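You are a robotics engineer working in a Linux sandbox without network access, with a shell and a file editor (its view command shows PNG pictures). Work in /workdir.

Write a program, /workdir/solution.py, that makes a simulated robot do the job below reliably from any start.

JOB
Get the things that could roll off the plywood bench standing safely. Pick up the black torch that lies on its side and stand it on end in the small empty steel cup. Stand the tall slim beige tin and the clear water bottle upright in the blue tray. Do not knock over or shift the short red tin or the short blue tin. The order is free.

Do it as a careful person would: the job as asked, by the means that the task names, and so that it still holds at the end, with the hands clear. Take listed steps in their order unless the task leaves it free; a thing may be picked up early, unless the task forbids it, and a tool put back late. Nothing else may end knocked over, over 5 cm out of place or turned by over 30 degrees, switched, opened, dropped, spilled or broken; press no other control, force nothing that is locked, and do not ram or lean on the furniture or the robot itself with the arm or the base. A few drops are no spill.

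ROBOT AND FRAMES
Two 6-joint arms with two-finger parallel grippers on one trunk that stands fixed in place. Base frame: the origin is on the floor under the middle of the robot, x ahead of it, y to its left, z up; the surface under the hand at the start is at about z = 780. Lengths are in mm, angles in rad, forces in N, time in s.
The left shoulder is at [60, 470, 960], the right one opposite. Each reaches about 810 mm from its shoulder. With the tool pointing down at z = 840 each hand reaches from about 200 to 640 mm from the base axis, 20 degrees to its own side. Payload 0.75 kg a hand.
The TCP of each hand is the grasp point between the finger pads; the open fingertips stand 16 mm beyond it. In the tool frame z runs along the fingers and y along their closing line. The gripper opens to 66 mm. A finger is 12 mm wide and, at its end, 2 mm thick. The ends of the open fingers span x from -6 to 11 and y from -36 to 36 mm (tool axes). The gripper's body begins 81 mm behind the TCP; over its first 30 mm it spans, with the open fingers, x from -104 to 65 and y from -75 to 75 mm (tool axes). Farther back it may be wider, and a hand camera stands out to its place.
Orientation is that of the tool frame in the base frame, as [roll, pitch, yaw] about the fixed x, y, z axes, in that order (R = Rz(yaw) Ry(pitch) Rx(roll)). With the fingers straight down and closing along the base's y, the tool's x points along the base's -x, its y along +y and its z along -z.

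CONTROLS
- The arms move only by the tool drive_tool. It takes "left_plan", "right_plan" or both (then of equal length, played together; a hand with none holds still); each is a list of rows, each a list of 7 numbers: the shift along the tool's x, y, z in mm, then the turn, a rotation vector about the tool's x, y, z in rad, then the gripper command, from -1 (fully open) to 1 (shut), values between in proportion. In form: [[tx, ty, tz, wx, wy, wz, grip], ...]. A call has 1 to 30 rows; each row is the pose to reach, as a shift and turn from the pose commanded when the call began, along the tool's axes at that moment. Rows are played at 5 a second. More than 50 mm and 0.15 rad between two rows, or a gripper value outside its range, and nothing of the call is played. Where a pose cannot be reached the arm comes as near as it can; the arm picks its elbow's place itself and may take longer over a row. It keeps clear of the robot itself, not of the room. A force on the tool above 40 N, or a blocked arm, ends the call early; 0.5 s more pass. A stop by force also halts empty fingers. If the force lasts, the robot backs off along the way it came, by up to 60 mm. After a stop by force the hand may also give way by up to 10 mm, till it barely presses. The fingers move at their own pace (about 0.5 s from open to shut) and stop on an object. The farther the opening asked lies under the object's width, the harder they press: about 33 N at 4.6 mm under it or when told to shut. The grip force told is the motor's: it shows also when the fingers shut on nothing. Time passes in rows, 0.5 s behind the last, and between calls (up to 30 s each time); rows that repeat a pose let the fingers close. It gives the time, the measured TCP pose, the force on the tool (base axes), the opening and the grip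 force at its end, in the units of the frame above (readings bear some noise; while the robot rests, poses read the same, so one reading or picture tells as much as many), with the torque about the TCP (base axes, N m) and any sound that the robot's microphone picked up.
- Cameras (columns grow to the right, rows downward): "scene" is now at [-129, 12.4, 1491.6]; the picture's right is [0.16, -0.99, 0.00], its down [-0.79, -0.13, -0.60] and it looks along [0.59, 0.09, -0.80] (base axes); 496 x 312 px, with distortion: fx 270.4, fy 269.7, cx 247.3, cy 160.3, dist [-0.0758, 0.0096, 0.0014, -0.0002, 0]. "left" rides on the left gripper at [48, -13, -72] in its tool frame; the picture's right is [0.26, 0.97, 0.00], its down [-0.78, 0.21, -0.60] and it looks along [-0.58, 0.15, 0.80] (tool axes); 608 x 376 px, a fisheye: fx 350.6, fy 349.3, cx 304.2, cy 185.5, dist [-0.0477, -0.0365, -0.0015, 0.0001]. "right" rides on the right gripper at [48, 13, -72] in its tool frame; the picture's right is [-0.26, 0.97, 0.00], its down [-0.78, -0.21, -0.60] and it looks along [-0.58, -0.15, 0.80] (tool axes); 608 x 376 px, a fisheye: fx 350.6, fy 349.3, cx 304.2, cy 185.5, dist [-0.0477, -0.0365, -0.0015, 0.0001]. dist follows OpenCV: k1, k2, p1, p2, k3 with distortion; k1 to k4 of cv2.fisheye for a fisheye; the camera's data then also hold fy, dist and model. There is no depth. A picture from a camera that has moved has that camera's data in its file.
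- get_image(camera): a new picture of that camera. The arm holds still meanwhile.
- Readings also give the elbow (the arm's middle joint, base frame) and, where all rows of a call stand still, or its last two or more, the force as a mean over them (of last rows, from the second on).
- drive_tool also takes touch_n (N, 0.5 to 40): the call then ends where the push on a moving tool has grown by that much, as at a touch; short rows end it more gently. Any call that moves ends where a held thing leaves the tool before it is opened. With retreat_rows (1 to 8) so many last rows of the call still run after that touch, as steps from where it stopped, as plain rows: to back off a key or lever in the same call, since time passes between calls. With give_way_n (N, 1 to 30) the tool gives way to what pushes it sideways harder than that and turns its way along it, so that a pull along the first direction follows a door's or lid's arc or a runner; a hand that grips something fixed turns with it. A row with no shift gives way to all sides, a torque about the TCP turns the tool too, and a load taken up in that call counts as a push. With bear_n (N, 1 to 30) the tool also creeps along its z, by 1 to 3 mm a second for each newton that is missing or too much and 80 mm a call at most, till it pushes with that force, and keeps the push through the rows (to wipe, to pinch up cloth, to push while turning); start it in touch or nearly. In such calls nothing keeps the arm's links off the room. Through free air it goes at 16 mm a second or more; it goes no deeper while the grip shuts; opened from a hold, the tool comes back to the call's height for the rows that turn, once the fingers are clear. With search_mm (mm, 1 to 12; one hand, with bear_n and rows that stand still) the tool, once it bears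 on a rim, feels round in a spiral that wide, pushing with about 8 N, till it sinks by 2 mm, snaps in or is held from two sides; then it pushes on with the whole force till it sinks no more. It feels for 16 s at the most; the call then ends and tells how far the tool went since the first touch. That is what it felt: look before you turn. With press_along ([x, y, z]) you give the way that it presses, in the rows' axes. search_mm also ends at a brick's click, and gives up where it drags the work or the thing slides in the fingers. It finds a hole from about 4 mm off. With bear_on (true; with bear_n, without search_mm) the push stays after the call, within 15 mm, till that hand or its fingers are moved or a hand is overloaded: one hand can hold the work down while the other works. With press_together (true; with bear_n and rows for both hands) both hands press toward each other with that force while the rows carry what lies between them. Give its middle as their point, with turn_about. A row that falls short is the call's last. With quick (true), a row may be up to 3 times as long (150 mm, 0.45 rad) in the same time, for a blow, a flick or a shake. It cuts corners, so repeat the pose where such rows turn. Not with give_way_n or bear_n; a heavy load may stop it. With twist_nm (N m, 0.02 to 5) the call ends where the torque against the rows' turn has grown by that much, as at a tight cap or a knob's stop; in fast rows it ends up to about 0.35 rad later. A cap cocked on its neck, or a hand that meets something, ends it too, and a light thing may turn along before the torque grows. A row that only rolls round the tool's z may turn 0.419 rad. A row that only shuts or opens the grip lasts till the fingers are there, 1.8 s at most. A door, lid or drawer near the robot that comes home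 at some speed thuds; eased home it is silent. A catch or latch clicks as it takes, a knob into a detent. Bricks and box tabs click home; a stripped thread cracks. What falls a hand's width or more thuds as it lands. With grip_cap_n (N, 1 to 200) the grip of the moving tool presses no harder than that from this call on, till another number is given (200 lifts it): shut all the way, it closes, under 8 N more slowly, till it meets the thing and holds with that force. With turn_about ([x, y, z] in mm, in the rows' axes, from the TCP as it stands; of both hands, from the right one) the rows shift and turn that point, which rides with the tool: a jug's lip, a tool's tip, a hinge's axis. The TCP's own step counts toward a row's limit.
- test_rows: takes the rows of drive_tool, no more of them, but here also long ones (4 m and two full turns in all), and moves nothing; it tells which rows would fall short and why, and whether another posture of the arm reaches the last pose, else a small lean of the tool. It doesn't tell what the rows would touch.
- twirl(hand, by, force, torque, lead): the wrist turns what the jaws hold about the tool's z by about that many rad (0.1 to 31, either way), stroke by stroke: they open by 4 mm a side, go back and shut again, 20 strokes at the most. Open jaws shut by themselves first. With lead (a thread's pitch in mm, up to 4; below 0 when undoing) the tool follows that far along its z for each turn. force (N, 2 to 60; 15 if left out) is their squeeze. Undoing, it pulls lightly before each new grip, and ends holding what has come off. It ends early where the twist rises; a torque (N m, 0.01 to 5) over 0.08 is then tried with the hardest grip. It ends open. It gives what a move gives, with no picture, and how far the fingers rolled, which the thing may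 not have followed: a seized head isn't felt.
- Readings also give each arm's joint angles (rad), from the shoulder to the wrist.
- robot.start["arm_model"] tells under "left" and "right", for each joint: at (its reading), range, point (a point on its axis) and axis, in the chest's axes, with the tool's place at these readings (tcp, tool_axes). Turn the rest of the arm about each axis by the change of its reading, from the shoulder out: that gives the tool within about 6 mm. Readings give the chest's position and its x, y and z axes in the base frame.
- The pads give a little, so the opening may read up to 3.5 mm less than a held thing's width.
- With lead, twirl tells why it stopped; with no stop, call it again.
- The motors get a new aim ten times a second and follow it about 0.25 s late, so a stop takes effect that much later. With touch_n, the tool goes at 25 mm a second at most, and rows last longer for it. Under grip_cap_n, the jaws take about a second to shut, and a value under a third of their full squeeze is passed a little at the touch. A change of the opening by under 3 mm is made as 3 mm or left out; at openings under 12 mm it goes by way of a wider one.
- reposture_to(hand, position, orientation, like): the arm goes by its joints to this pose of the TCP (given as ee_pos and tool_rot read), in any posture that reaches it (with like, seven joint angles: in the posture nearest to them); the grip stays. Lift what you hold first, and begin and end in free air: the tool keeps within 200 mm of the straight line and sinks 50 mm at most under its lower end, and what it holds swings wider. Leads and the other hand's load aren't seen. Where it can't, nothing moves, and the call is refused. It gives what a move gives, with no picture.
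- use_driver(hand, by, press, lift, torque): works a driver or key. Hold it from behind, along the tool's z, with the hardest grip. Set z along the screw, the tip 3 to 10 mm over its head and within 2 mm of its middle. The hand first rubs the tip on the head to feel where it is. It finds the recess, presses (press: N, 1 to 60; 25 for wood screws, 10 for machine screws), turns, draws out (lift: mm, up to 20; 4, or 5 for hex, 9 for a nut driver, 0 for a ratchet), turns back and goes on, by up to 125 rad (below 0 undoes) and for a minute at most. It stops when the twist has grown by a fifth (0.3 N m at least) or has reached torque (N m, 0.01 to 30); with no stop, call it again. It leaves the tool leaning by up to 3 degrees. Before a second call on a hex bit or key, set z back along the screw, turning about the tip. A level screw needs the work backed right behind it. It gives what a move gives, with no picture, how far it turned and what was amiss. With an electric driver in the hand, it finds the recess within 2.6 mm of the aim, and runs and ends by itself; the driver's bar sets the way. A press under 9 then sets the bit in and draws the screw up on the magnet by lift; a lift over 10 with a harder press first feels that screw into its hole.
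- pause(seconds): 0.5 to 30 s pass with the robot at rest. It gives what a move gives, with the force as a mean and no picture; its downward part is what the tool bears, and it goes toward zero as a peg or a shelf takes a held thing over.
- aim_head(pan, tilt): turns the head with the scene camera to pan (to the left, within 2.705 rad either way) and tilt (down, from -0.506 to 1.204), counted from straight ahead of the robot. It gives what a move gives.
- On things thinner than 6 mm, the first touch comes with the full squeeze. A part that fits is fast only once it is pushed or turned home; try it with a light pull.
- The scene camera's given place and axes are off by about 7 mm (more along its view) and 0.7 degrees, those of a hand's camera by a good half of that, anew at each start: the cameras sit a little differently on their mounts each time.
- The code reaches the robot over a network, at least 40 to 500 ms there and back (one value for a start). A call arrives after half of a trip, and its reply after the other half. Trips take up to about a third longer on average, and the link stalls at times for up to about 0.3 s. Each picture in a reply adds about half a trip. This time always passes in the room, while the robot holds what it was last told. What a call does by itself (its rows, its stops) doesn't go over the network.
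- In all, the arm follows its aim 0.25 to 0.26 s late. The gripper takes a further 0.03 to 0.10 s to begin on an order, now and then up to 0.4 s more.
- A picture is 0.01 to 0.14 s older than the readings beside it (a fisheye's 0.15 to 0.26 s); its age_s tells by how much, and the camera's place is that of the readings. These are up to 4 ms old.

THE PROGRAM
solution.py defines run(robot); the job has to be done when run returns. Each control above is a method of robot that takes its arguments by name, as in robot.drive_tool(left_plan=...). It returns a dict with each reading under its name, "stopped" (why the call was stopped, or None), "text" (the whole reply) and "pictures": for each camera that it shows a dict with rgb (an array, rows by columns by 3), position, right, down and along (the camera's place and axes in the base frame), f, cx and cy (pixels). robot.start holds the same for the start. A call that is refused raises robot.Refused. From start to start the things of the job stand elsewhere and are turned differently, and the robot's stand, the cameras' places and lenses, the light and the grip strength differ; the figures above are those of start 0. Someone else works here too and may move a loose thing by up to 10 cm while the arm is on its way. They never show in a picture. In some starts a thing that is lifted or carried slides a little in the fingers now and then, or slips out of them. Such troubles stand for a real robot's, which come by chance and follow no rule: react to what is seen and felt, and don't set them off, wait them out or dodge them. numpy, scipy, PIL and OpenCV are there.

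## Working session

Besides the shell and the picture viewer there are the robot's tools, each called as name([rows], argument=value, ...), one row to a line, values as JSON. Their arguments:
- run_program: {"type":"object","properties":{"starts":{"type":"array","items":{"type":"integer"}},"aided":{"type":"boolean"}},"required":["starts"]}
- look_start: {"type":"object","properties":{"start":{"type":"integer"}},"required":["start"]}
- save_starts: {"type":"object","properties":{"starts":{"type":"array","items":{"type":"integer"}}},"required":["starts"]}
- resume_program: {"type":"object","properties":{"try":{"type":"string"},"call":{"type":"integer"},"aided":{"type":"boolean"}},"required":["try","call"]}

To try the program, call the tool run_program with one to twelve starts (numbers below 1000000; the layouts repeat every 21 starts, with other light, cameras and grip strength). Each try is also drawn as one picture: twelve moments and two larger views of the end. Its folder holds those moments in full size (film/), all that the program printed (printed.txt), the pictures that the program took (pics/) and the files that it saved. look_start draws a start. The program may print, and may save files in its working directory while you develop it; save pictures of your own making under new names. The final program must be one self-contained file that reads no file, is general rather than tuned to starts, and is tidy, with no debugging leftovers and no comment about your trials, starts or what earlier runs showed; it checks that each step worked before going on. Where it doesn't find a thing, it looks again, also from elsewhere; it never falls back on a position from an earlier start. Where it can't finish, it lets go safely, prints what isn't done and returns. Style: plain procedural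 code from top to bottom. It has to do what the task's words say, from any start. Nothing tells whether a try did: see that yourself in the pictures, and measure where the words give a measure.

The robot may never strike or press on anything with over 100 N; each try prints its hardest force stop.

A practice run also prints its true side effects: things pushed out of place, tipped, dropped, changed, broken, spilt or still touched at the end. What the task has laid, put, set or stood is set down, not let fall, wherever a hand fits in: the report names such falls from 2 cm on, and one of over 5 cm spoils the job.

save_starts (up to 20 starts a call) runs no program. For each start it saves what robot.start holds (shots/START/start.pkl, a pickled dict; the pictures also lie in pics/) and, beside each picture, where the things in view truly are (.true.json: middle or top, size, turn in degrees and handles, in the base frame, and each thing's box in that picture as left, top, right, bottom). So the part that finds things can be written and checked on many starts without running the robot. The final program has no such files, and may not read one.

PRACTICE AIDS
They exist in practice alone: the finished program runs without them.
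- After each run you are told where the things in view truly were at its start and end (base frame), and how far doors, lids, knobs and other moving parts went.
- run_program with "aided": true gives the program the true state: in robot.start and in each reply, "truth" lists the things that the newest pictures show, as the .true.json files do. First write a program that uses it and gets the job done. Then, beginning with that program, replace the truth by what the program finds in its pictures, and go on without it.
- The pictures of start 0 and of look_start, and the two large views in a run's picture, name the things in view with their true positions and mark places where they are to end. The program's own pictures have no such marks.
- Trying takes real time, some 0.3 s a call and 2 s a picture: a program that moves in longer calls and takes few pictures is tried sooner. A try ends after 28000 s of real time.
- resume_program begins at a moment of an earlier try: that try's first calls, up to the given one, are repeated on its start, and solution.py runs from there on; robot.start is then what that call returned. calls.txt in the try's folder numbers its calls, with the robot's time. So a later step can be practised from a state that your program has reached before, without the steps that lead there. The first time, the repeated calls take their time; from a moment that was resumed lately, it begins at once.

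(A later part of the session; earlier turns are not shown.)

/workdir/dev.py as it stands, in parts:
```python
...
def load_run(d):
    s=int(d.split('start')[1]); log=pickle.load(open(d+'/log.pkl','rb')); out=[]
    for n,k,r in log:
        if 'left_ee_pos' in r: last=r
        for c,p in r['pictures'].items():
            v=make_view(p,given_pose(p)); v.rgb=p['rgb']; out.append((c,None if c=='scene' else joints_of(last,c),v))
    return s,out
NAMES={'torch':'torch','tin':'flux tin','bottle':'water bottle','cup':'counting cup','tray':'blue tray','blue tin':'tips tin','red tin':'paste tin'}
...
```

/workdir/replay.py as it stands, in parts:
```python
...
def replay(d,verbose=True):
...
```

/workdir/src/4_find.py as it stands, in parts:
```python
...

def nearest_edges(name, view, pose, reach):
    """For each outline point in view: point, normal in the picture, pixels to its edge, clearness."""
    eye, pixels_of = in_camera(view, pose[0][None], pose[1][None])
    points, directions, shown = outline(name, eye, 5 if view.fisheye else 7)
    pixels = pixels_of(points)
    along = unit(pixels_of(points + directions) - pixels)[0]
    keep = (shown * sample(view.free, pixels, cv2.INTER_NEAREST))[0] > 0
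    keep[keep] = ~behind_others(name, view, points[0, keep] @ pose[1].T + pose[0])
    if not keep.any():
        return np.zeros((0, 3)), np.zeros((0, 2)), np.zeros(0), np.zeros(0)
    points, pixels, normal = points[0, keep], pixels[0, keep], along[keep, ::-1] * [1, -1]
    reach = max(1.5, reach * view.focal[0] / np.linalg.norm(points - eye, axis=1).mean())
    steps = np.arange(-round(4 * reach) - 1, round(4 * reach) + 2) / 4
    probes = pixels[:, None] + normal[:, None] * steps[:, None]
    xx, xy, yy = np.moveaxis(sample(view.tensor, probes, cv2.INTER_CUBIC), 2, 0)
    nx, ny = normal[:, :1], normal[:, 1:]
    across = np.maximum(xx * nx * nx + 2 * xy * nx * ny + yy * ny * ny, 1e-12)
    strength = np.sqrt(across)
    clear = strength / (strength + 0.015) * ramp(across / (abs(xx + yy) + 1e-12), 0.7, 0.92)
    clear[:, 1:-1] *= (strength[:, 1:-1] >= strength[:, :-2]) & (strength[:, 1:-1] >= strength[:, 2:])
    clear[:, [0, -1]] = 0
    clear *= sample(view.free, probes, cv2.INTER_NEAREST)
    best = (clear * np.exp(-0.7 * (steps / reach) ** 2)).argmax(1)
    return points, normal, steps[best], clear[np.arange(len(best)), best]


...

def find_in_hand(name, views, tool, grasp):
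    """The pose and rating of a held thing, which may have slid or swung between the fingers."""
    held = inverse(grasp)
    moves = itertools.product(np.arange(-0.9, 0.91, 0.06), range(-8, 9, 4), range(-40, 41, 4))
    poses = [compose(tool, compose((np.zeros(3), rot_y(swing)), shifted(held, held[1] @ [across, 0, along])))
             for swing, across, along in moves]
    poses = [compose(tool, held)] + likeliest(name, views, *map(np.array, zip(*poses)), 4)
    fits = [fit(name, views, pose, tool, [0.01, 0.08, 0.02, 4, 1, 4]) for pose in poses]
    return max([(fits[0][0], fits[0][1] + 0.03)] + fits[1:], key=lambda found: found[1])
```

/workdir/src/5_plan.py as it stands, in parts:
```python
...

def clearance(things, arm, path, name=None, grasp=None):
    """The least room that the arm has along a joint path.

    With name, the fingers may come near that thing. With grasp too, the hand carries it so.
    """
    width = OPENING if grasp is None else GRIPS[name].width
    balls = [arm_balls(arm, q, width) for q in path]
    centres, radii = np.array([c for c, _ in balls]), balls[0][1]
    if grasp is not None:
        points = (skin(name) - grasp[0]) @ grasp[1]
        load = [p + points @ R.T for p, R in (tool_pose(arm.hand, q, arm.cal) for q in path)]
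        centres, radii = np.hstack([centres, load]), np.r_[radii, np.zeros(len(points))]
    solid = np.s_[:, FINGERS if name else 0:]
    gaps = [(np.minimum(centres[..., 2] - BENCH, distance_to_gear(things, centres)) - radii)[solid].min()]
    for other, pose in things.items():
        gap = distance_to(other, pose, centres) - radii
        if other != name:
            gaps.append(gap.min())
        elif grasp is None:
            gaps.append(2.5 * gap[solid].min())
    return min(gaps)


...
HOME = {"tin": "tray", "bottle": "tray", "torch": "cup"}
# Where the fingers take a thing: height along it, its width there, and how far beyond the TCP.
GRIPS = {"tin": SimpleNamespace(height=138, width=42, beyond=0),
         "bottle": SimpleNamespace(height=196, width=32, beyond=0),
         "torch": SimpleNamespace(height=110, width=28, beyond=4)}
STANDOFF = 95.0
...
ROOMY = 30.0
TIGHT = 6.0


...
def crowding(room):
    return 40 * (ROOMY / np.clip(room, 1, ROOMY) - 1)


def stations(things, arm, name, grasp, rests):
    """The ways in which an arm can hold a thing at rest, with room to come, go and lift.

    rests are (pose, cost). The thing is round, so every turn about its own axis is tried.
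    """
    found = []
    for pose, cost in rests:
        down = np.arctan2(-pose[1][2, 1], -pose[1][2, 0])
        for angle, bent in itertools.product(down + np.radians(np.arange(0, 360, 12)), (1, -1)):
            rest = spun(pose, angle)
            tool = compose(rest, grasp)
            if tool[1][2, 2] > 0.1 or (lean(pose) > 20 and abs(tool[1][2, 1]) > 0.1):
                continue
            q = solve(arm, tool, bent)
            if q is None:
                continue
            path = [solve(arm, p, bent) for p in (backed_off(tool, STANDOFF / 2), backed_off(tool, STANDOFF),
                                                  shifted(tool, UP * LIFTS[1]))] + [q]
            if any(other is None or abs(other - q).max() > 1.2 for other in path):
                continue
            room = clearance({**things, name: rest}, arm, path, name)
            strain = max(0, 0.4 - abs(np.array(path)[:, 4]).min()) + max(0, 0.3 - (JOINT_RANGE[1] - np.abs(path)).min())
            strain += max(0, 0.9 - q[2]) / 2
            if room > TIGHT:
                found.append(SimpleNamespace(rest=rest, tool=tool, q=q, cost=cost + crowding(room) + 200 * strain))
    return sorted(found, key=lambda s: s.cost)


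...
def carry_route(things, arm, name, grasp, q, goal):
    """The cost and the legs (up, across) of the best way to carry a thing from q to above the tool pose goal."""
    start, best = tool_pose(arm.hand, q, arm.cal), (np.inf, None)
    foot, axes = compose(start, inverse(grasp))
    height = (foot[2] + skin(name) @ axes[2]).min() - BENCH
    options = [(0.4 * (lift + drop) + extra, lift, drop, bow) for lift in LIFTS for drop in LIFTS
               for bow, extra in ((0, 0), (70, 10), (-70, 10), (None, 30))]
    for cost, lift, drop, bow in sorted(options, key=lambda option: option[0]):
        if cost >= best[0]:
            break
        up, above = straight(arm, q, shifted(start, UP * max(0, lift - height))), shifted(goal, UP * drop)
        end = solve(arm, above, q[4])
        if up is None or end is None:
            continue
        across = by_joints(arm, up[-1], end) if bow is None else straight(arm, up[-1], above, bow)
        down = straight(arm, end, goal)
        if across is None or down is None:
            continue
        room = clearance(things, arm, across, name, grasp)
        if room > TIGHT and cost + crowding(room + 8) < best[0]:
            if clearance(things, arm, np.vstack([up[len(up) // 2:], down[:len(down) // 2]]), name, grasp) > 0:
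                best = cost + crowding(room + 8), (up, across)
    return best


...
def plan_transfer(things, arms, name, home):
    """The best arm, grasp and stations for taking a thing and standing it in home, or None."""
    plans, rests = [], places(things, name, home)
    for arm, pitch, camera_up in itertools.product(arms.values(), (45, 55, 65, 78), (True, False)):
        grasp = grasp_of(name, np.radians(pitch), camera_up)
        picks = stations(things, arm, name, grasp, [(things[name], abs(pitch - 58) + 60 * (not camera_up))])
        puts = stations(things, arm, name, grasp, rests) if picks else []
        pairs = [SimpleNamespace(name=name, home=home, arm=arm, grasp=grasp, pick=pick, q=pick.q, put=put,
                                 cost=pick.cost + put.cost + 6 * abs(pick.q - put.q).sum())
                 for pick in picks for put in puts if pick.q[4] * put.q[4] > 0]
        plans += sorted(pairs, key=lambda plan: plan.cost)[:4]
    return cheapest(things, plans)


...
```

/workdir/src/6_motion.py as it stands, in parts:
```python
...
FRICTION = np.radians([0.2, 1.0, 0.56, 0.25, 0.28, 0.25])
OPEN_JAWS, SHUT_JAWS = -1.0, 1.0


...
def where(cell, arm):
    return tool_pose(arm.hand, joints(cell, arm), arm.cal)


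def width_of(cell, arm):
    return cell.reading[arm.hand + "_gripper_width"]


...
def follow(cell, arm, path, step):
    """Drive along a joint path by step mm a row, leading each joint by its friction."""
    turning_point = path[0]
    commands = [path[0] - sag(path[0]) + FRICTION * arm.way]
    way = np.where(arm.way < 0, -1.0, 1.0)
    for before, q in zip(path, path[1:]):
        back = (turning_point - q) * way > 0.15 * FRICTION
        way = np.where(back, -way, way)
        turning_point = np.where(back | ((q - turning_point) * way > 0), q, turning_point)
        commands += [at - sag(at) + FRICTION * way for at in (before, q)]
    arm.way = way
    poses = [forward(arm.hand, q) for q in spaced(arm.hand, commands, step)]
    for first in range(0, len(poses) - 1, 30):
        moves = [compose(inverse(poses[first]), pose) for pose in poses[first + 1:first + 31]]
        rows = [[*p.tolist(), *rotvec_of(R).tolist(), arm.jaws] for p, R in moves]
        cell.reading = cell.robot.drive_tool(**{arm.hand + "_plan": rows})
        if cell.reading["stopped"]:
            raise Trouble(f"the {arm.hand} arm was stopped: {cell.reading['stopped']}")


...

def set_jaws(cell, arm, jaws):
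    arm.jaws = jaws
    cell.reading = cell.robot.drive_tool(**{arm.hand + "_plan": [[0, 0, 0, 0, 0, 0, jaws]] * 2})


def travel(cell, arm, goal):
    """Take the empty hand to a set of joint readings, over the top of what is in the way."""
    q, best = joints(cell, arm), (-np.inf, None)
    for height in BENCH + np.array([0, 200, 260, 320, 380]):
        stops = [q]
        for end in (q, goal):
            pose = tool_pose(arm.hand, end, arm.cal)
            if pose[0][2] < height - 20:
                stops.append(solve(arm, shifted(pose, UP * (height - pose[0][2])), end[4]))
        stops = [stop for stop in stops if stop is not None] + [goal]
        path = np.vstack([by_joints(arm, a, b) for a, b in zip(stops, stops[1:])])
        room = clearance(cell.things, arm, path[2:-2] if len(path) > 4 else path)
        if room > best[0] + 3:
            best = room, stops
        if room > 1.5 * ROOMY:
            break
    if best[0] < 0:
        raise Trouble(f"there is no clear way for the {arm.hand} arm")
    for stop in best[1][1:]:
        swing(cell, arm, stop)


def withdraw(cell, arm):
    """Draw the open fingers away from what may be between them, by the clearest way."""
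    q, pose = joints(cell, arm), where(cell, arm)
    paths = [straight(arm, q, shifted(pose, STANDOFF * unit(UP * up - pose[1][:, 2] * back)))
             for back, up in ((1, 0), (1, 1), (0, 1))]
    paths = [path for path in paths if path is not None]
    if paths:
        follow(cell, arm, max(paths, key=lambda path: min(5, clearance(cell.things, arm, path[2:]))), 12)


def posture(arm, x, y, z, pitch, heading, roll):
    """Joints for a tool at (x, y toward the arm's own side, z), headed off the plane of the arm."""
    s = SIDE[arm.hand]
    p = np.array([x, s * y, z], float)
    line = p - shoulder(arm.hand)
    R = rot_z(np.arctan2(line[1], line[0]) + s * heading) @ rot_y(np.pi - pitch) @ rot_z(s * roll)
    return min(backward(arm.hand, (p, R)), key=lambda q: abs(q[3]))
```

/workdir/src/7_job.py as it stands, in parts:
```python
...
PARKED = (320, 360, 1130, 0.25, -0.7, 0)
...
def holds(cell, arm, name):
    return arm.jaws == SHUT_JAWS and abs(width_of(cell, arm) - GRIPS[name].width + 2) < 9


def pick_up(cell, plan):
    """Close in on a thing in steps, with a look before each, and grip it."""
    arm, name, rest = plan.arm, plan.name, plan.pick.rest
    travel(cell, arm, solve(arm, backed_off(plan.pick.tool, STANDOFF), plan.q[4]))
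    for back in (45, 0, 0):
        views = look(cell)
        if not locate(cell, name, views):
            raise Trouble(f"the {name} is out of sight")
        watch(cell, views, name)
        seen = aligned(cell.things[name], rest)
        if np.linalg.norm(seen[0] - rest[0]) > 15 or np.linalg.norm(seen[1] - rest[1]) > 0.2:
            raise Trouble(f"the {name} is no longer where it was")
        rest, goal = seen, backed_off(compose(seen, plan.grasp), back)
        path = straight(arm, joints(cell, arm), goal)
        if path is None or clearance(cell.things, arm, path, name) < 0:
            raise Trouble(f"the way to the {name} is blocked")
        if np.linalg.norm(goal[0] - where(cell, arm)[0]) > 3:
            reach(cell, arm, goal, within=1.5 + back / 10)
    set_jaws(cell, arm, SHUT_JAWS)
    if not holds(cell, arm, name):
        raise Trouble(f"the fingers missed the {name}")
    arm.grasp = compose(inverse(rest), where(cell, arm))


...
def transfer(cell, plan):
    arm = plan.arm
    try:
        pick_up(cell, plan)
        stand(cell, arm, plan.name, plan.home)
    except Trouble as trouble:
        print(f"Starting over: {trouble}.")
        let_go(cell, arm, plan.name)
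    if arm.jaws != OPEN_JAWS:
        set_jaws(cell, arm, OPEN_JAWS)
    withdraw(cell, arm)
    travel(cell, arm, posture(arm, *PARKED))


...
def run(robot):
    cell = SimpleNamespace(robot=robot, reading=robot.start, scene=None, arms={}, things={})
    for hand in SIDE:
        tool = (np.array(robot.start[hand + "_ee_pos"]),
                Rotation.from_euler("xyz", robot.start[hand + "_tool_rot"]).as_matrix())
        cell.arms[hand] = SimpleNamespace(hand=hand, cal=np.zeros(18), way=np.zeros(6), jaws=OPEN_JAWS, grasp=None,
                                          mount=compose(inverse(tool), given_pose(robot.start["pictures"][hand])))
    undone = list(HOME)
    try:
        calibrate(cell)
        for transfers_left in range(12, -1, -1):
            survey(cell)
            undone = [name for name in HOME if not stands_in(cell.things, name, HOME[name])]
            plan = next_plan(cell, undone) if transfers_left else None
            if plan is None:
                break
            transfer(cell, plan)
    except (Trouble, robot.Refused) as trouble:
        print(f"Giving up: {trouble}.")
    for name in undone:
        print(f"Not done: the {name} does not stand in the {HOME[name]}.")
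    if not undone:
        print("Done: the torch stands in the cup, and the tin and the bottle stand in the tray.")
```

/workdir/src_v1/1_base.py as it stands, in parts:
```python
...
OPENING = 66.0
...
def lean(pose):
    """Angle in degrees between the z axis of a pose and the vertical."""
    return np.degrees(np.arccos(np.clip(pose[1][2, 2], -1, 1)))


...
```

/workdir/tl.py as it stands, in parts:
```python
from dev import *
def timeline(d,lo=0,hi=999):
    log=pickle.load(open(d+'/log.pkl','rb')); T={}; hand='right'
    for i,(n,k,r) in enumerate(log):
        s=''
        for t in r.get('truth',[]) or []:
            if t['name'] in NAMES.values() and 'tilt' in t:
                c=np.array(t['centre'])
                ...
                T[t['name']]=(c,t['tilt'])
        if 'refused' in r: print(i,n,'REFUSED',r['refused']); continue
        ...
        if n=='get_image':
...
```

```bash
cd /workdir; python3 - <<'E'
p=open('src/5_plan.py').read()
def rep(s,a,b):
    assert a in s,a
    return s.replace(a,b)
p=rep(p,'''def clearance(things, arm, path, name=None, grasp=None):
    """The least room that the arm has along a joint path.

    With name, the fingers may come near that thing. With grasp too, the hand carries it so.
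    """
    width = OPENING if grasp is None else GRIPS[name].width
''','''def clearance(things, arm, path, width, name=None, grasp=None):
    """The least room that the arm has along a joint path with its fingers so wide apart.

    With name, the fingers may come near that thing. With grasp too, the hand carries it so.
    """
''')
p=rep(p,'''# Where the fingers take a thing: height along it, its width there, and how far beyond the TCP.
GRIPS = {"tin": SimpleNamespace(height=138, width=42, beyond=0),
         "bottle": SimpleNamespace(height=196, width=32, beyond=0),
         "torch": SimpleNamespace(height=110, width=28, beyond=4)}''','''# Where a thing is gripped: at what height, how far beyond the TCP, its width there and the opening for it.
GRIPS = {"tin": SimpleNamespace(height=138, beyond=0, width=42, opening=64),
         "bottle": SimpleNamespace(height=196, beyond=0, width=30, opening=56),
         "torch": SimpleNamespace(height=110, beyond=4, width=28, opening=48)}
PITCHES = (45, 55, 65, 78, 90, 100)''')
p=rep(p,'TIGHT = 6.0\n','')
p=rep(p,'return 40 * (ROOMY / np.clip(room, 1, ROOMY) - 1)','return 40 * ((ROOMY + 5) / (np.clip(room, -4, ROOMY) + 5) - 1)')
p=rep(p,'''            if tool[1][2, 2] > 0.1 or (lean(pose) > 20 and abs(tool[1][2, 1]) > 0.1):
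''','''            slant = abs(tool[1][2, 1])
            if tool[1][2, 2] > 0.2 or slant > 0.22:
''')
p=rep(p,'clearance({**things, name: rest}, arm, path, name)','clearance({**things, name: rest}, arm, path, GRIPS[name].opening, name)')
p=rep(p,'strain += max(0, 0.9 - q[2]) / 2','strain += max(0, 0.9 - q[2]) / 2 + slant')
p=rep(p,'if room > TIGHT:\n','if room > -3:\n')
p=rep(p,'clearance(things, arm, across, name, grasp)','clearance(things, arm, across, GRIPS[name].width, name, grasp)')
p=rep(p,'''        if room > TIGHT and cost + crowding(room + 8) < best[0]:
            if clearance(things, arm, np.vstack([up[len(up) // 2:], down[:len(down) // 2]]), name, grasp) > 0:
                best = cost + crowding(room + 8), (up, across)''','''        if room > 3 and cost + crowding(room + 5) < best[0]:
            upper_ends = np.vstack([up[len(up) // 2:], down[:len(down) // 2]])
            if clearance(things, arm, upper_ends, GRIPS[name].width, name, grasp) > 0:
                best = cost + crowding(room + 5), (up, across)''')
p=rep(p,'(45, 55, 65, 78), (True, False)','PITCHES, (True, False)')
p=rep(p,'60 * (not camera_up)','40 * (not camera_up)')
open('src/5_plan.py','w').write(p)
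m=open('src/6_motion.py').read()
m=rep(m,'OPEN_JAWS, SHUT_JAWS = -1.0, 1.0\n','')
m=rep(m,'arm.jaws] for p, R in moves]','1 - 2 * arm.opening / OPENING] for p, R in moves]')
m=rep(m,'''def set_jaws(cell, arm, jaws):
    arm.jaws = jaws
    cell.reading = cell.robot.drive_tool(**{arm.hand + "_plan": [[0, 0, 0, 0, 0, 0, jaws]] * 2})''','''def set_jaws(cell, arm, opening):
    arm.opening = opening
    cell.reading = cell.robot.drive_tool(**{arm.hand + "_plan": [[0] * 6 + [1 - 2 * opening / OPENING]] * 2})''')
m=rep(m,'path[2:-2] if len(path) > 4 else path)','path[2:-2] if len(path) > 4 else path, arm.opening)')
m=rep(m,'arm, path[2:])','arm, path[2:], arm.opening)')
open('src/6_motion.py','w').write(m)
j=open('src/7_job.py').read()
j=rep(j,'arm.jaws == SHUT_JAWS and abs(width_of(cell, arm) - GRIPS[name].width + 2) < 9','arm.opening == 0 and abs(width_of(cell, arm) - GRIPS[name].width) < 9')
j=rep(j,'clearance(cell.things, arm, path, name) < 0:','clearance(cell.things, arm, path, GRIPS[name].opening, name) < -6:')
j=rep(j,'''        if np.linalg.norm(goal[0] - where(cell, arm)[0]) > 3:
''','''        if np.linalg.norm(goal[0] - where(cell, arm)[0]) > 3:
            arm.opening = GRIPS[name].opening
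''')
j=rep(j,'set_jaws(cell, arm, SHUT_JAWS)','set_jaws(cell, arm, 0)')
j=rep(j,'''    if arm.jaws != OPEN_JAWS:
        set_jaws(cell, arm, OPEN_JAWS)
    withdraw(cell, arm)
    travel(cell, arm, posture(arm, *PARKED))
''','''    set_jaws(cell, arm, GRIPS[plan.name].opening)
    withdraw(cell, arm)
    travel(cell, arm, posture(arm, *PARKED))
    set_jaws(cell, arm, OPENING)
''')
j=rep(j,'jaws=OPEN_JAWS','opening=OPENING')
open('src/7_job.py','w').write(j)
E
export OMP_NUM_THREADS=1; (python3 t3.py 1 2 4 6 10 > /tmp/a.txt 2>&1 & python3 t3.py 13 14 19 20 > /tmp/b.txt 2>&1; wait); cat /tmp/a.txt /tmp/b.txt; python3 build.py
```

```text
1 tin r b55^ c59(3+0+52) up65 dn65 at[-82. -47.] | bottle l b78^ c95(20+7+62) up65 dn65 at[-47.  36.] | torch l b65^ c143(28+0+90) up65 dn160 at[0. 0.] 10s
2 tin r b55^ c57(3+0+52) up65 dn65 at[-82. -47.] | bottle r b55^ c95(3+7+64) up65 dn65 at[-47.  36.] | torch l b78v c216(99+0+98) up65 dn160 at[0. 0.] 9s
4 bottle r b55^ c67(3+0+52) up65 dn65 at[-70. -37.] | tin l b55^ c109(3+14+80) up99 dn100 at[-83.  46.] | torch l b78v c182(67+0+90) up65 dn160 at[0. 0.] 11s
6 tin r b55^ c58(3+0+52) up65 dn65 at[-82. -47.] | bottle l b65^ c88(7+14+62) up65 dn65 at[-71.  36.] | torch r b65^ c196(83+6+90) up65 dn160 at[0. 0.] 10s
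10 bottle r b55^ c68(3+0+52) up64 dn65 at[-71. -36.] | tin l b65^ c130(7+39+67) up65 dn65 at[-82.  47.] | torch l b65^ c127(8+0+90) up65 dn160 at[0. 0.] 10s
13 tin r b55^ c61(3+0+52) up64 dn65 at[-82.  47.] | bottle r b55^ c76(3+7+52) up65 dn65 at[-47. -36.] | torch l b78v c191(82+0+90) up65 dn160 at[0. 0.] 10s
14 bottle r b55^ c65(3+0+52) up65 dn65 at[-71. -36.] | tin l b65^ c135(15+53+52) up65 dn65 at[-82.  47.] | torch l b65^ c176(63+0+90) up65 dn160 at[0. 0.] 9s
19 bottle r b55^ c63(3+0+52) up65 dn65 at[-71. -36.] | tin r b55^ c147(3+78+52) up65 dn65 at[-82.  47.] | torch r b55^ c126(7+0+100) up100 dn100 at[0. 0.] 10s
20 tin r b55^ c58(3+0+52) up65 dn65 at[-55. -47.] | bottle r b55^ c93(3+13+62) up65 dn65 at[-71.  36.] | torch l b78v c214(100+0+90) up65 dn160 at[0. 0.] 9s
```

run_program(starts=[2,6,11,14,19,20], aided=true)

```text
start 2: the program ran to its end; ended at 340 s after 272 calls; force stops 0; side effects: none; picture: runs/007_start2/film.png
truly, at the start (base frame, mm): torch middle [330.0, 12.0, 802.0], turned -154.0 degrees; counting cup middle [480.0, 50.0, 815.0], turned -180.0 degrees; flux tin middle [475.0, -58.0, 865.0], turned -148.0 degrees; blue tray middle [640.0, -120.0, 797.0], turned -90.0 degrees; water bottle middle [334.0, -312.0, 881.0], turned -158.0 degrees; paste tin middle [710.0, -120.0, 818.0], turned -180.0 degrees; lid middle [334.0, -312.0, 980.0], turned -158.0 degrees; tips tin middle [480.0, 200.0, 805.0], turned -180.0 degrees; greasy nozzle middle [544.0, 99.0, 800.0], turned -164.0 degrees; greasy nozzle middle [547.0, 152.0, 800.0], turned -66.0 degrees; greasy nozzle middle [543.0, 201.0, 800.0], turned -58.0 degrees; greasy nozzle middle [588.0, 101.0, 800.0], turned -2.0 degrees; greasy nozzle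 middle [588.0, 147.0, 800.0], turned 119.0 degrees; greasy nozzle middle [587.0, 199.0, 800.0], turned 70.0 degrees; ultrasonic cleaner power switch middle [659.0, 85.0, 830.0], turned to 0.0 degrees (shut 0.0, open 90.0); red tray middle [610.0, -300.0, 797.0], turned -90.0 degrees
truly, at the end (base frame, mm): torch middle [480.0, 54.0, 866.0], turned -76.0 degrees; counting cup middle [480.0, 50.0, 815.0], turned 180.0 degrees; flux tin middle [563.0, -67.0, 868.0], turned -164.0 degrees; blue tray middle [640.0, -120.0, 797.0], turned -90.0 degrees; water bottle middle [592.0, -155.0, 884.0], turned -132.0 degrees; paste tin middle [710.0, -120.0, 818.0], turned 180.0 degrees; lid middle [592.0, -155.0, 983.0], turned -132.0 degrees; tips tin middle [480.0, 200.0, 805.0], turned -180.0 degrees; magnetised punch middle [570.0, 372.0, 802.0], turned -83.0 degrees; magnetised punch middle [564.0, 429.0, 802.0], turned -25.0 degrees; greasy nozzle middle [543.0, 201.0, 800.0], turned -58.0 degrees; magnetised punch middle [615.0, 372.0, 802.0], turned 171.0 degrees
truly, parts that move: ultrasonic cleaner power switch turns from 0 (shut) to 90 (open) degrees: 0 at the start, 0 to 0 on the way, 0 at the end; ultrasonic cleaner lid turns from 0 (shut) to 105 (open) degrees: -0 at the start, -0 to -0 on the way, -0 at the end; demagnetiser power switch turns from 0 (shut) to 90 (open) degrees: 0 at the start, 0 to 0 on the way, 0 at the end
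Starting over: the torch is no longer where it was.
Starting over: the left arm cannot reach where it should.
Done: the torch stands in the cup, and the tin and the bottle stand in the tray.

start 6: the program ran to its end; ended at 243 s after 193 calls; force stops 0; side effects: none; picture: runs/007_start6/film.png
truly, at the start (base frame, mm): torch middle [350.0, 139.0, 802.0], turned 111.0 degrees; counting cup middle [480.0, 100.0, 815.0], turned -180.0 degrees; flux tin middle [474.0, -61.0, 865.0], turned 138.0 degrees; blue tray middle [640.0, -70.0, 797.0], turned -90.0 degrees; water bottle middle [295.0, -192.0, 881.0], turned 60.0 degrees; paste tin middle [710.0, -70.0, 818.0], turned -180.0 degrees; lid middle [295.0, -192.0, 980.0], turned 60.0 degrees; tips tin middle [480.0, 250.0, 805.0], turned -180.0 degrees; red tray middle [610.0, -250.0, 797.0], turned -90.0 degrees; greasy nozzle middle [544.0, 149.0, 800.0], turned -164.0 degrees; greasy nozzle middle [547.0, 202.0, 800.0], turned -66.0 degrees; greasy nozzle middle [543.0, 251.0, 800.0], turned -58.0 degrees; greasy nozzle middle [588.0, 151.0, 800.0], turned -2.0 degrees; greasy nozzle middle [588.0, 197.0, 800.0], turned 119.0 degrees; greasy nozzle middle [587.0, 249.0, 800.0], turned 70.0 degrees; ultrasonic cleaner power switch middle [659.0, 135.0, 830.0], turned to 0.0 degrees (shut 0.0, open 90.0)
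truly, at the end (base frame, mm): torch middle [475.0, 101.0, 866.0], turned 29.0 degrees; counting cup middle [480.0, 100.0, 815.0], turned 180.0 degrees; flux tin middle [583.0, -118.0, 868.0], turned 138.0 degrees; blue tray middle [640.0, -70.0, 797.0], turned -90.0 degrees; water bottle middle [565.0, -36.0, 884.0], turned 88.0 degrees; paste tin middle [710.0, -70.0, 818.0], turned -180.0 degrees; tips tin middle [480.0, 250.0, 805.0], turned -180.0 degrees; greasy nozzle middle [543.0, 251.0, 800.0], turned -58.0 degrees; magnetised punch middle [570.0, 422.0, 802.0], turned -83.0 degrees; magnetised punch middle [564.0, 479.0, 802.0], turned -25.0 degrees; lid middle [565.0, -36.0, 983.0], turned 88.0 degrees; greasy nozzle middle [547.0, 202.0, 800.0], turned -66.0 degrees; greasy nozzle middle [587.0, 249.0, 800.0], turned 70.0 degrees
truly, parts that move: ultrasonic cleaner power switch turns from 0 (shut) to 90 (open) degrees: 0 at the start, 0 to 0 on the way, 0 at the end; ultrasonic cleaner lid turns from 0 (shut) to 105 (open) degrees: -0 at the start, -0 to -0 on the way, -0 at the end
Done: the torch stands in the cup, and the tin and the bottle stand in the tray.

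start 11: the program ran to its end; ended at 285 s after 194 calls; force stops 0; side effects: none; picture: runs/007_start11/film.png
truly, at the start (base frame, mm): torch middle [312.0, 2.0, 802.0], turned -159.0 degrees; counting cup middle [480.0, 100.0, 815.0], turned -180.0 degrees; flux tin middle [339.0, -96.0, 865.0], turned -41.0 degrees; blue tray middle [640.0, -70.0, 797.0], turned -90.0 degrees; water bottle middle [417.0, -117.0, 881.0], turned -94.0 degrees; paste tin middle [710.0, -70.0, 818.0], turned -180.0 degrees; lid middle [417.0, -117.0, 980.0], turned -94.0 degrees; red tray middle [610.0, -250.0, 797.0], turned -90.0 degrees; tips tin middle [480.0, 250.0, 805.0], turned -180.0 degrees; greasy nozzle middle [544.0, 149.0, 800.0], turned -164.0 degrees; greasy nozzle middle [547.0, 202.0, 800.0], turned -66.0 degrees; greasy nozzle middle [543.0, 251.0, 800.0], turned -58.0 degrees; shop rag middle [612.0, -460.0, 781.0], its own corners [[659.0, -355.0, 781.0], [658.0, -357.0, 783.0], [668.0, -556.0, 783.0], [671.0, -555.0, 781.0]], 52% lying open; greasy nozzle middle [588.0, 151.0, 800.0], turned -2.0 degrees; greasy nozzle middle [588.0, 197.0, 800.0], turned 119.0 degrees
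truly, at the end (base frame, mm): torch middle [478.0, 94.0, 866.0], turned 44.0 degrees; counting cup middle [480.0, 100.0, 815.0], turned 180.0 degrees; flux tin middle [556.0, -31.0, 868.0], turned 7.0 degrees; blue tray middle [640.0, -70.0, 797.0], turned -90.0 degrees; water bottle middle [568.0, -105.0, 884.0], turned -139.0 degrees; paste tin middle [710.0, -70.0, 818.0], turned -180.0 degrees; tips tin middle [480.0, 250.0, 805.0], turned -180.0 degrees; lid middle [568.0, -105.0, 983.0], turned -139.0 degrees; greasy nozzle middle [543.0, 251.0, 800.0], turned -58.0 degrees; magnetised punch middle [570.0, 422.0, 802.0], turned -83.0 degrees; magnetised punch middle [564.0, 479.0, 802.0], turned -25.0 degrees; greasy nozzle middle [547.0, 202.0, 800.0], turned -66.0 degrees; greasy nozzle middle [587.0, 249.0, 800.0], turned 70.0 degrees; magnetised punch middle [615.0, 422.0, 802.0], turned 171.0 degrees
truly, parts that move: ultrasonic cleaner power switch turns from 0 (shut) to 90 (open) degrees: 0 at the start, 0 to 0 on the way, 0 at the end; ultrasonic cleaner lid turns from 0 (shut) to 105 (open) degrees: -0 at the start, -0 to -0 on the way, -0 at the end
Done: the torch stands in the cup, and the tin and the bottle stand in the tray.

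start 14: the program ran to its end; ended at 249 s after 198 calls; force stops 0; side effects: none; picture: runs/007_start14/film.png
truly, at the start (base frame, mm): torch middle [331.0, 67.0, 802.0], turned -144.0 degrees; counting cup middle [480.0, 50.0, 815.0], turned 180.0 degrees; flux tin middle [409.0, -60.0, 865.0], turned 160.0 degrees; blue tray middle [640.0, -120.0, 797.0], turned -90.0 degrees; water bottle middle [382.0, -154.0, 881.0], turned -106.0 degrees; paste tin middle [710.0, -120.0, 818.0], turned 180.0 degrees; lid middle [382.0, -154.0, 980.0], turned -106.0 degrees; tips tin middle [480.0, 200.0, 805.0], turned 180.0 degrees; greasy nozzle middle [545.0, 99.0, 800.0], turned -164.0 degrees; greasy nozzle middle [547.0, 152.0, 800.0], turned -66.0 degrees; greasy nozzle middle [543.0, 201.0, 800.0], turned -58.0 degrees; red tray middle [610.0, -300.0, 797.0], turned -90.0 degrees; greasy nozzle middle [588.0, 101.0, 800.0], turned -2.0 degrees; greasy nozzle middle [588.0, 147.0, 800.0], turned 119.0 degrees; greasy nozzle middle [588.0, 199.0, 800.0], turned 70.0 degrees
truly, at the end (base frame, mm): torch middle [481.0, 48.0, 866.0], turned 30.0 degrees; counting cup middle [480.0, 50.0, 815.0], turned 180.0 degrees; flux tin middle [553.0, -78.0, 868.0], turned -178.0 degrees; blue tray middle [640.0, -120.0, 797.0], turned -90.0 degrees; water bottle middle [564.0, -153.0, 884.0], turned -143.0 degrees; paste tin middle [710.0, -120.0, 818.0], turned 180.0 degrees; lid middle [564.0, -153.0, 983.0], turned -143.0 degrees; tips tin middle [480.0, 200.0, 805.0], turned 180.0 degrees; magnetised punch middle [570.0, 372.0, 802.0], turned -83.0 degrees; magnetised punch middle [564.0, 428.0, 802.0], turned -25.0 degrees; greasy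 nozzle middle [543.0, 201.0, 800.0], turned -58.0 degrees; magnetised punch middle [615.0, 372.0, 802.0], turned 171.0 degrees
truly, parts that move: ultrasonic cleaner power switch turns from 0 (shut) to 90 (open) degrees: 0 at the start, 0 to 0 on the way, 0 at the end; ultrasonic cleaner lid turns from 0 (shut) to 105 (open) degrees: -0 at the start, -0 to -0 on the way, -0 at the end
Starting over: the torch is no longer where it was.
Done: the torch stands in the cup, and the tin and the bottle stand in the tray.

start 19: the program ran to its end; ended at 238 s after 185 calls; force stops 0; side effects: none; picture: runs/007_start19/film.png
truly, at the start (base frame, mm): torch middle [277.0, 0.0, 802.0], turned 145.0 degrees; counting cup middle [446.0, 70.0, 815.0], turned -50.0 degrees; flux tin middle [339.0, -126.0, 865.0], turned 138.0 degrees; blue tray middle [640.0, -120.0, 797.0], turned -90.0 degrees; water bottle middle [426.0, -160.0, 881.0], turned -107.0 degrees; paste tin middle [710.0, -120.0, 818.0], turned 180.0 degrees; lid middle [426.0, -160.0, 980.0], turned -107.0 degrees; tips tin middle [480.0, 200.0, 805.0], turned 180.0 degrees; greasy nozzle middle [545.0, 99.0, 800.0], turned -164.0 degrees; greasy nozzle middle [547.0, 152.0, 800.0], turned -66.0 degrees; greasy nozzle middle [543.0, 201.0, 800.0], turned -58.0 degrees; greasy nozzle middle [588.0, 101.0, 800.0], turned -2.0 degrees; greasy nozzle middle [588.0, 147.0, 800.0], turned 119.0 degrees
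truly, at the end (base frame, mm): torch middle [443.0, 69.0, 866.0], turned 33.0 degrees; counting cup middle [446.0, 70.0, 815.0], turned -50.0 degrees; flux tin middle [558.0, -75.0, 868.0], turned -167.0 degrees; blue tray middle [640.0, -120.0, 797.0], turned -90.0 degrees; water bottle middle [567.0, -153.0, 884.0], turned -148.0 degrees; paste tin middle [710.0, -120.0, 818.0], turned 180.0 degrees; lid middle [567.0, -153.0, 983.0], turned -148.0 degrees; tips tin middle [480.0, 200.0, 805.0], turned 180.0 degrees; magnetised punch middle [570.0, 372.0, 802.0], turned -83.0 degrees; magnetised punch middle [564.0, 428.0, 802.0], turned -25.0 degrees; greasy nozzle middle [543.0, 201.0, 800.0], turned -58.0 degrees; magnetised punch middle [615.0, 372.0, 802.0], turned 171.0 degrees
truly, parts that move: ultrasonic cleaner power switch turns from 0 (shut) to 90 (open) degrees: 0 at the start, 0 to 0 on the way, 0 at the end; ultrasonic cleaner lid turns from 0 (shut) to 105 (open) degrees: -0 at the start, -0 to -0 on the way, -0 at the end
Done: the torch stands in the cup, and the tin and the bottle stand in the tray.

start 20: the program ran to its end; ended at 334 s after 222 calls; force stops 0; side effects: none; picture: runs/007_start20/film.png
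truly, at the start (base frame, mm): torch middle [334.0, 125.0, 802.0], turned 139.0 degrees; counting cup middle [480.0, 100.0, 815.0], turned 180.0 degrees; flux tin middle [479.0, -16.0, 865.0], turned -112.0 degrees; blue tray middle [640.0, -70.0, 797.0], turned -90.0 degrees; water bottle middle [441.0, -201.0, 881.0], turned -143.0 degrees; paste tin middle [710.0, -70.0, 818.0], turned 180.0 degrees; lid middle [441.0, -201.0, 980.0], turned -143.0 degrees; red tray middle [610.0, -250.0, 797.0], turned -90.0 degrees; tips tin middle [480.0, 250.0, 805.0], turned 180.0 degrees; greasy nozzle middle [545.0, 149.0, 800.0], turned -164.0 degrees; greasy nozzle middle [547.0, 202.0, 800.0], turned -66.0 degrees; greasy nozzle middle [543.0, 251.0, 800.0], turned -58.0 degrees; greasy nozzle middle [588.0, 151.0, 800.0], turned -2.0 degrees; greasy nozzle middle [588.0, 197.0, 800.0], turned 119.0 degrees; shop rag middle [612.0, -460.0, 781.0], its own corners [[659.0, -356.0, 781.0], [658.0, -357.0, 783.0], [668.0, -556.0, 783.0], [670.0, -555.0, 781.0]], 52% lying open; greasy nozzle middle [588.0, 249.0, 800.0], turned 70.0 degrees
truly, at the end (base frame, mm): torch middle [480.0, 95.0, 866.0], turned 34.0 degrees; counting cup middle [480.0, 100.0, 815.0], turned 180.0 degrees; flux tin middle [558.0, -24.0, 868.0], turned -105.0 degrees; blue tray middle [640.0, -70.0, 797.0], turned -90.0 degrees; water bottle middle [618.0, -105.0, 884.0], turned -87.0 degrees; paste tin middle [710.0, -70.0, 818.0], turned 180.0 degrees; tips tin middle [480.0, 250.0, 805.0], turned 180.0 degrees; greasy nozzle middle [543.0, 251.0, 800.0], turned -58.0 degrees; lid middle [618.0, -105.0, 983.0], turned -87.0 degrees; magnetised punch middle [570.0, 422.0, 802.0], turned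 -83.0 degrees; magnetised punch middle [564.0, 478.0, 802.0], turned -25.0 degrees; greasy nozzle middle [547.0, 202.0, 800.0], turned -66.0 degrees; greasy nozzle middle [588.0, 249.0, 800.0], turned 70.0 degrees
truly, parts that move: ultrasonic cleaner power switch turns from 0 (shut) to 90 (open) degrees: 0 at the start, 0 to 0 on the way, 0 at the end; ultrasonic cleaner lid turns from 0 (shut) to 105 (open) degrees: -0 at the start, -0 to -0 on the way, -0 at the end
Done: the torch stands in the cup, and the tin and the bottle stand in the tray.
```

```bash
cd /workdir; cp -r src src_v2
python3 tl.py runs/007_start2 150 | cut -c1-130 | grep -v " rep "; echo; python3 tl.py runs/007_start20 53 | cut -c1-130 | grep "\[[a-z]"
```

```text
152 dri r 2 [ 597 -165  974] w55.8 F[ 0 -1  1]   
153 dri r 10 [ 520 -148 1018] w55.8 F[13 14 -2]   
155 dri r 2 [ 318 -361 1130] w65.8 F[-3  1 -3]   
161 pause  [torch [336 116 798] y-163 t108]
165 dri l 2 [378  31 895] w48.0 F[-12  14   0]   
166 dri l 12 [400  43 985] w48.0 F[-23  23  -9]   
168 dri l 2 [ 320  362 1130] w66.0 F[10 -5  8]   
178 dri l 7 [383 121 836] w48.0 F[ 6 -3  5]   
183 dri l 4 [363 117 800] w48.0 F[ 4 -2  6]   
188 dri l 2 [362 118 798] w28.9 F[-2  2  6]   
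189 dri l 8 [363 118 859] w28.3 F[ -1   0 -12]    [torch [341 118 846] y-163 t105]
194 dri l 8 [363 117 951] w28.2 F[  0   0 -12]    [torch [344 119 933] y-162 t103]
199 dri l 12 [476  46 997] w28.2 F[ 4 -4  5]    [torch [483  54 966] y-26 t89]
204 dri l 10 [316  -7 959] w27.8 F[ 12 -24   1]    [torch [317   3 930] y-106 t93]
205 pause  [torch [316   4 929] y-107 t93]
209 dri l 8 [317 -10 898] w27.8 F[ 3 -4  4]    [torch [318   1 868] y-85 t93]
210 dri l 1 [316  -9 892] w27.8 F[ 1 -5  8]    [torch [318   1 863] y-87 t93]
211 dri l 7 [321 -12 890] w27.6 F[ 4 -8 24]    [torch [321  -1 862] y-131 t93]
216 dri l 6 [324 -14 879] w25.6 F[ 0  3 26]   
217 dri l 2 [324 -14 879] w48.4 F[ 2 -5  2]   
218 dri l 11 [293   6 933] w48.4 F[  0   1 -10]   
221 dri l 2 [ 318  361 1130] w66.0 F[10 -5  6]   
231 dri l 5 [315  35 919] w48.0 F[-8  9  3]   
236 dri l 4 [305   2 892] w48.0 F[-9 12  4]   
237 dri l 1 [308   0 891] w48.0 F[-9  9  4]   
242 dri l 2 [309   0 891] w28.6 F[-9  8  3]    [torch [323  -2 863] y-141 t94]
243 dri l 8 [306   1 950] w28.6 F[  0   0 -11]    [torch [320   0 923] y-153 t94]
244 dri l 2 [309   1 960] w28.6 F[  1  -3 -10]    [torch [322  -2 933] y-138 t94]
249 dri l 11 [464  54 990] w28.5 F[-14  11  -1]    [torch [479  56 964] y-86 t94]
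254 dri l 2 [464  51 975] w28.5 F[-12  12  -1]    [torch [478  54 950] y-86 t92]
259 dri l 7 [467  50 910] w28.5 F[ 1 -2  2]    [torch [481  55 881] y-71 t92]
260 dri l 7 [466  48 896] w28.5 F[1 0 7]    [torch [480  53 866] y-80 t93]
265 dri l 2 [466  48 896] w47.5 F[ 1 -1  2]   
266 dri l 10 [426 114 941] w47.5 F[ 11 -11  -7]   
268 dri l 2 [ 319  360 1132] w65.5 F[  0  -1 -10]   

77 dri r 2 [478 -21 916] w42.1 F[11 22  0]    [flux tin [478 -20 866] y-113 t2]
78 dri r 7 [478 -19 976] w42.1 F[  0   1 -12]    [flux tin [479 -18 926] y-112 t2]
83 dri r 6 [557 -28 988] w42.1 F[-17 -21  -4]    [flux tin [558 -27 939] y-106 t2]
88 dri r 6 [556 -25 925] w42.1 F[ -7 -11   1]    [flux tin [556 -26 875] y-106 t0]
89 dri r 2 [560 -27 928] w42.1 F[ -8 -10  -3]    [flux tin [561 -27 878] y-106 t1]
90 dri r 8 [558 -23 918] w42.1 F[ 6 10  8]    [flux tin [559 -24 868] y-105 t0]
125 dri r 8 [ 441 -200 1039] w27.8 F[ 2  0 -9]    [water bottle [ 440 -200  948] y-143 t0]
126 pause  [water bottle [ 440 -200  950] y-143 t1]
130 dri r 11 [ 616 -109 1044] w27.8 F[-17 -14  -3]    [water bottle [ 617 -109  952] y-88 t1]
135 dri r 6 [ 612 -104  986] w27.8 F[-7 -6  1]    [water bottle [ 612 -104  894] y-87 t0]
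136 dri r 2 [ 617 -107  993] w27.8 F[-17 -15  -2]    [water bottle [ 617 -108  901] y-88 t1]
137 dri r 2 [ 615 -105  988] w27.8 F[2 3 4]    [water bottle [ 615 -105  896] y-88 t0]
138 dri r 6 [ 616 -106  976] w27.8 F[5 6 9]    [water bottle [ 616 -105  885] y-87 t1]
143 dri r 2 [ 616 -106  977] w55.8 F[6 4 2]    [water bottle [ 618 -105  884] y-87 t0]
169 dri l 6 [354 109 868] w29.1 F[  0   0 -11]    [torch [332 124 864] y139 t1]
170 pause  [torch [332 124 866] y139 t1]
172   pic left  [torch [332 123 866] y139 t0]
174 dri l 21 [ 470   93 1062] w29.1 F[-9 18 -2]    [torch [ 478  101 1031] y31 t95]
179 dri l 7 [472  91 985] w29.1 F[ 0 -2  4]    [torch [479 100 954] y35 t94]
184 dri l 2 [474  95 962] w29.1 F[ 0 -3  3]    [torch [481 105 932] y37 t94]
189 dri l 5 [474  96 914] w29.1 F[ 0 -2  3]    [torch [480 105 884] y38 t93]
190 dri l 8 [476  95 897] w29.1 F[-9 15  5]    [torch [483 104 866] y27 t93]
195 dri l 11 [472  95 988] w29.1 F[  2  -1 -11]    [torch [479 104 958] y47 t93]
196 dri l 2 [476  95 998] w29.1 F[  0  -2 -10]    [torch [483 104 967] y31 t93]
201 dri l 3 [470  90 971] w29.1 F[ 2 -3  2]    [torch [477  98 940] y12 t92]
202 pause  [torch [476  98 938] y15 t92]
206 dri l 5 [472  86 924] w29.1 F[-9 16  3]    [torch [480  95 894] y16 t94]
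207 dri l 2 [471  90 917] w29.1 F[ 2 -2  2]    [torch [477  99 887] y39 t94]
208 dri l 8 [472  85 899] w29.1 F[-3  6  3]    [torch [480  94 869] y20 t94]
209 dri l 5 [471  85 897] w29.1 F[ 3 -4  9]    [torch [478  95 866] y21 t94]
214 dri l 2 [469  89 888] w48.1 F[0 0 5]    [torch [480  95 866] y34 t93]
```

```bash
cd /workdir; cat > t5.py <<'E'
from replay import *
import dev
for d in sys.argv[1:]:
    out,G,log=replay(d,False); print(d)
    for o,nx in zip(out,out[1:]):
        F=[(n,r) for n,f,r in o['fits'] if f in('<listcomp>','find_in_hand')]
        if not F: continue
        n=F[0][0]
        if n!='torch' and len(sys.argv)<4: continue
        T=[t for i in range(o['call']-3,o['call']+1) for t in log[i][2].get('truth',[]) if t['name']==dev.NAMES[n]]
        pose=nx['before'][n]; h=min(o['tools'],key=lambda h:np.linalg.norm(o['tools'][h][0]-pose[0]))
        g=G['compose'](G['inverse'](pose),o['tools'][h]); q=G['joints_of'](o['reading'],h)
        print(o['call'],n,'rat',np.round([r[1] for _,r in F[:3]],2),'foot z %.1f lean %.1f'%(pose[0][2]-780,G['lean'](pose)),'err',(G['middle'](n,pose)-T[-1]['centre']).round(0) if T else None,'grip h %.1f off %.1f b %.1f'%(g[0][2],np.hypot(*g[0][:2]),np.degrees(np.arccos(-g[1][2,2]))),q)
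E
export OMP_NUM_THREADS=1; (python3 t5.py runs/007_start2 > /tmp/a.txt 2>&1 & python3 t5.py runs/007_start20 > /tmp/b.txt 2>&1; wait); cat /tmp/a.txt /tmp/b.txt
```

```text
runs/007_start2
193 torch rat [0.3  0.67 0.75] foot z 27.8 lean 58.4 err [ 2. -3.  5.] grip h 111.1 off 4.3 b 30.5 [ 0.71  0.68  1.28  0.36  1.47 -2.27]
198 torch rat [0.61 0.6  0.6 ] foot z 102.8 lean 51.2 err [ 4. -3.  1.] grip h 110.6 off 1.5 b 23.3 [ 0.71  0.58  1.14  0.36  1.69 -2.18]
203 torch rat [0.31 0.63 0.63] foot z 99.9 lean 12.8 err [ 3. -3. -4.] grip h 114.2 off 2.7 b 10.2 [ 0.89  0.64  0.89 -0.28  1.28 -2.42]
208 torch rat [0.48 0.49 0.47] foot z 83.9 lean 0.9 err [ 4. -2. 17.] grip h 93.3 off 3.0 b 10.5 [ 1.13  0.57  1.08 -0.14  1.34 -2.4 ]
215 torch rat [0.52 0.49 0.44] foot z 16.6 lean 2.2 err [ 3. -3. 18.] grip h 91.3 off 4.3 b 15.0 [ 1.13  0.61  1.26 -0.18  1.07 -2.36]
248 torch rat [0.46 0.46 0.46] foot z 70.0 lean 0.6 err [ 1. -3. -1.] grip h 111.1 off 5.8 b 56.1 [ 0.82  0.36  1.71 -1.96 -0.85 -1.73]
253 torch rat [0.6  0.65 0.5 ] foot z 98.0 lean 1.9 err [ 6. -3. -4.] grip h 114.7 off 4.1 b 54.9 [ 0.7   0.32  1.67 -2.19 -0.37 -1.14]
258 torch rat [0.61 0.62 0.62] foot z 82.7 lean 0.5 err [ 5. -2. -4.] grip h 113.8 off 4.2 b 55.0 [ 0.71  0.35  1.67 -2.23 -0.36 -1.12]
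264 torch rat [0.59 0.59 0.49] foot z -0.9 lean 0.2 err [ 5. -2. -3.] grip h 114.5 off 4.1 b 56.3 [ 0.7   0.49  1.76 -1.33 -0.31 -2.05]
runs/007_start20
173 torch rat [0.75 0.75 0.76] foot z 94.8 lean 96.0 err [-2.  0. -0.] grip h 111.5 off 6.9 b 79.0 [0.88 0.7  1.18 0.02 1.57 0.14]
178 torch rat [0.6  0.59 0.6 ] foot z 164.3 lean 1.1 err [ 4. -2. -4.] grip h 111.7 off 9.4 b 77.2 [ 1.11  0.61  1.22 -1.43  1.48  1.8 ]
183 torch rat [0.56 0.57 0.56] foot z 86.8 lean 0.7 err [ 4. -2. -3.] grip h 110.1 off 10.5 b 76.6 [ 1.1   0.71  1.31 -1.44  1.44  1.97]
188 torch rat [0.59 0.59 0.47] foot z 63.5 lean 0.9 err [ 4. -2. -4.] grip h 112.3 off 9.8 b 76.0 [ 1.09  0.73  1.34 -1.44  1.41  2.02]
194 torch rat [0.63 0.63 0.61] foot z -1.4 lean 1.6 err [ 2. -2. -4.] grip h 111.7 off 8.7 b 77.7 [ 1.09  0.85  1.34 -1.46  1.38  2.16]
200 torch rat [0.67 0.67 0.67] foot z 101.2 lean 0.6 err [ 3. -1. -4.] grip h 111.3 off 9.1 b 75.8 [ 1.09  0.68  1.3  -1.42  1.42  1.94]
205 torch rat [0.6  0.59 0.6 ] foot z 70.6 lean 1.4 err [ 4. -2. -4.] grip h 111.7 off 9.6 b 76.8 [ 1.1   0.72  1.32 -1.41  1.41  2.01]
213 torch rat [0.58 0.58 0.59] foot z -1.1 lean 1.4 err [ 4. -2. -5.] grip h 111.6 off 10.0 b 76.6 [ 1.11  0.87  1.32 -1.47  1.4   2.17]
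```

```bash
cd /workdir; cat > t6.py <<'E'
from replay import *
import dev
# per look: ratings at the known pose, points in sight, best rival, vs truth
for d in sys.argv[1:]:
    out,G,log=replay(d,False); T={}; k=0; rows=[]
    for o,nx in zip(out,out[1:]+[None]):
        for i in range(k,o['call']+1):
            for t in log[i][2].get('truth',[]): T[t['name']]=np.array(t['centre'])
        k=o['call']; after=nx['before'] if nx else o['cell'].things
        for v in o['views']: v.things=dict(after)
        o['T']=dict(T); o['after']=dict(after); o.pop('cell'); o.pop('fits')
        for n,p in after.items():
            e=(G['middle'](n,p)-T[dev.NAMES[n]])[:2]
            if np.linalg.norm(e)>9: print(d,o['call'],n,'err',e.round(),[len(G['nearest_edges'](n,v,p,1.5)[0]) for v in o['views']])
        for v in o['views']: v.fields={}
    pickle.dump(out,open(d+'/looks.pkl','wb'))
E
export OMP_NUM_THREADS=1; (python3 t6.py runs/007_start{2,6,11} > /tmp/a.txt 2>&1 & python3 t6.py runs/007_start{20,14,19} > /tmp/b.txt 2>&1; wait); cat /tmp/a.txt /tmp/b.txt; du -sh runs/007_start2/looks.pkl
```

```text
Still running in the background as job /tmp/bash_jobs.1000/33ec5013fa6e (pid 3118).
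```

```bash
cd /workdir; sleep 45; cat /tmp/a.txt /tmp/b.txt; du -sh runs/007_start*/looks.pkl; free -g | head -2; top -bn1 | head -12 | tail -6
```

```text
runs/007_start20 194 cup err [-65.  87.] [0, 36, 3]
541M	runs/007_start14/looks.pkl
476M	runs/007_start19/looks.pkl
800M	runs/007_start2/looks.pkl
584M	runs/007_start20/looks.pkl
497M	runs/007_start6/looks.pkl
               total        used        free      shared  buff/cache   available
Mem:               3           0           3           0           0           3
  PID USER      PR  NI    VIRT    RES    SHR S  %CPU  %MEM     TIME+ COMMAND
    1 root      10 -10   64904  13120  10136 S   4.9   0.3   0:37.59 process_a+
    2 root      20   0       0      0      0 S   0.0   0.0   0:00.00 kthreadd
    3 root      20   0       0      0      0 S   0.0   0.0   0:00.00 pool_work+
    4 root       0 -20       0      0      0 I   0.0   0.0   0:00.00 kworker/R+
    5 root       0 -20       0      0      0 I   0.0   0.0   0:00.00 kworker/R+
```

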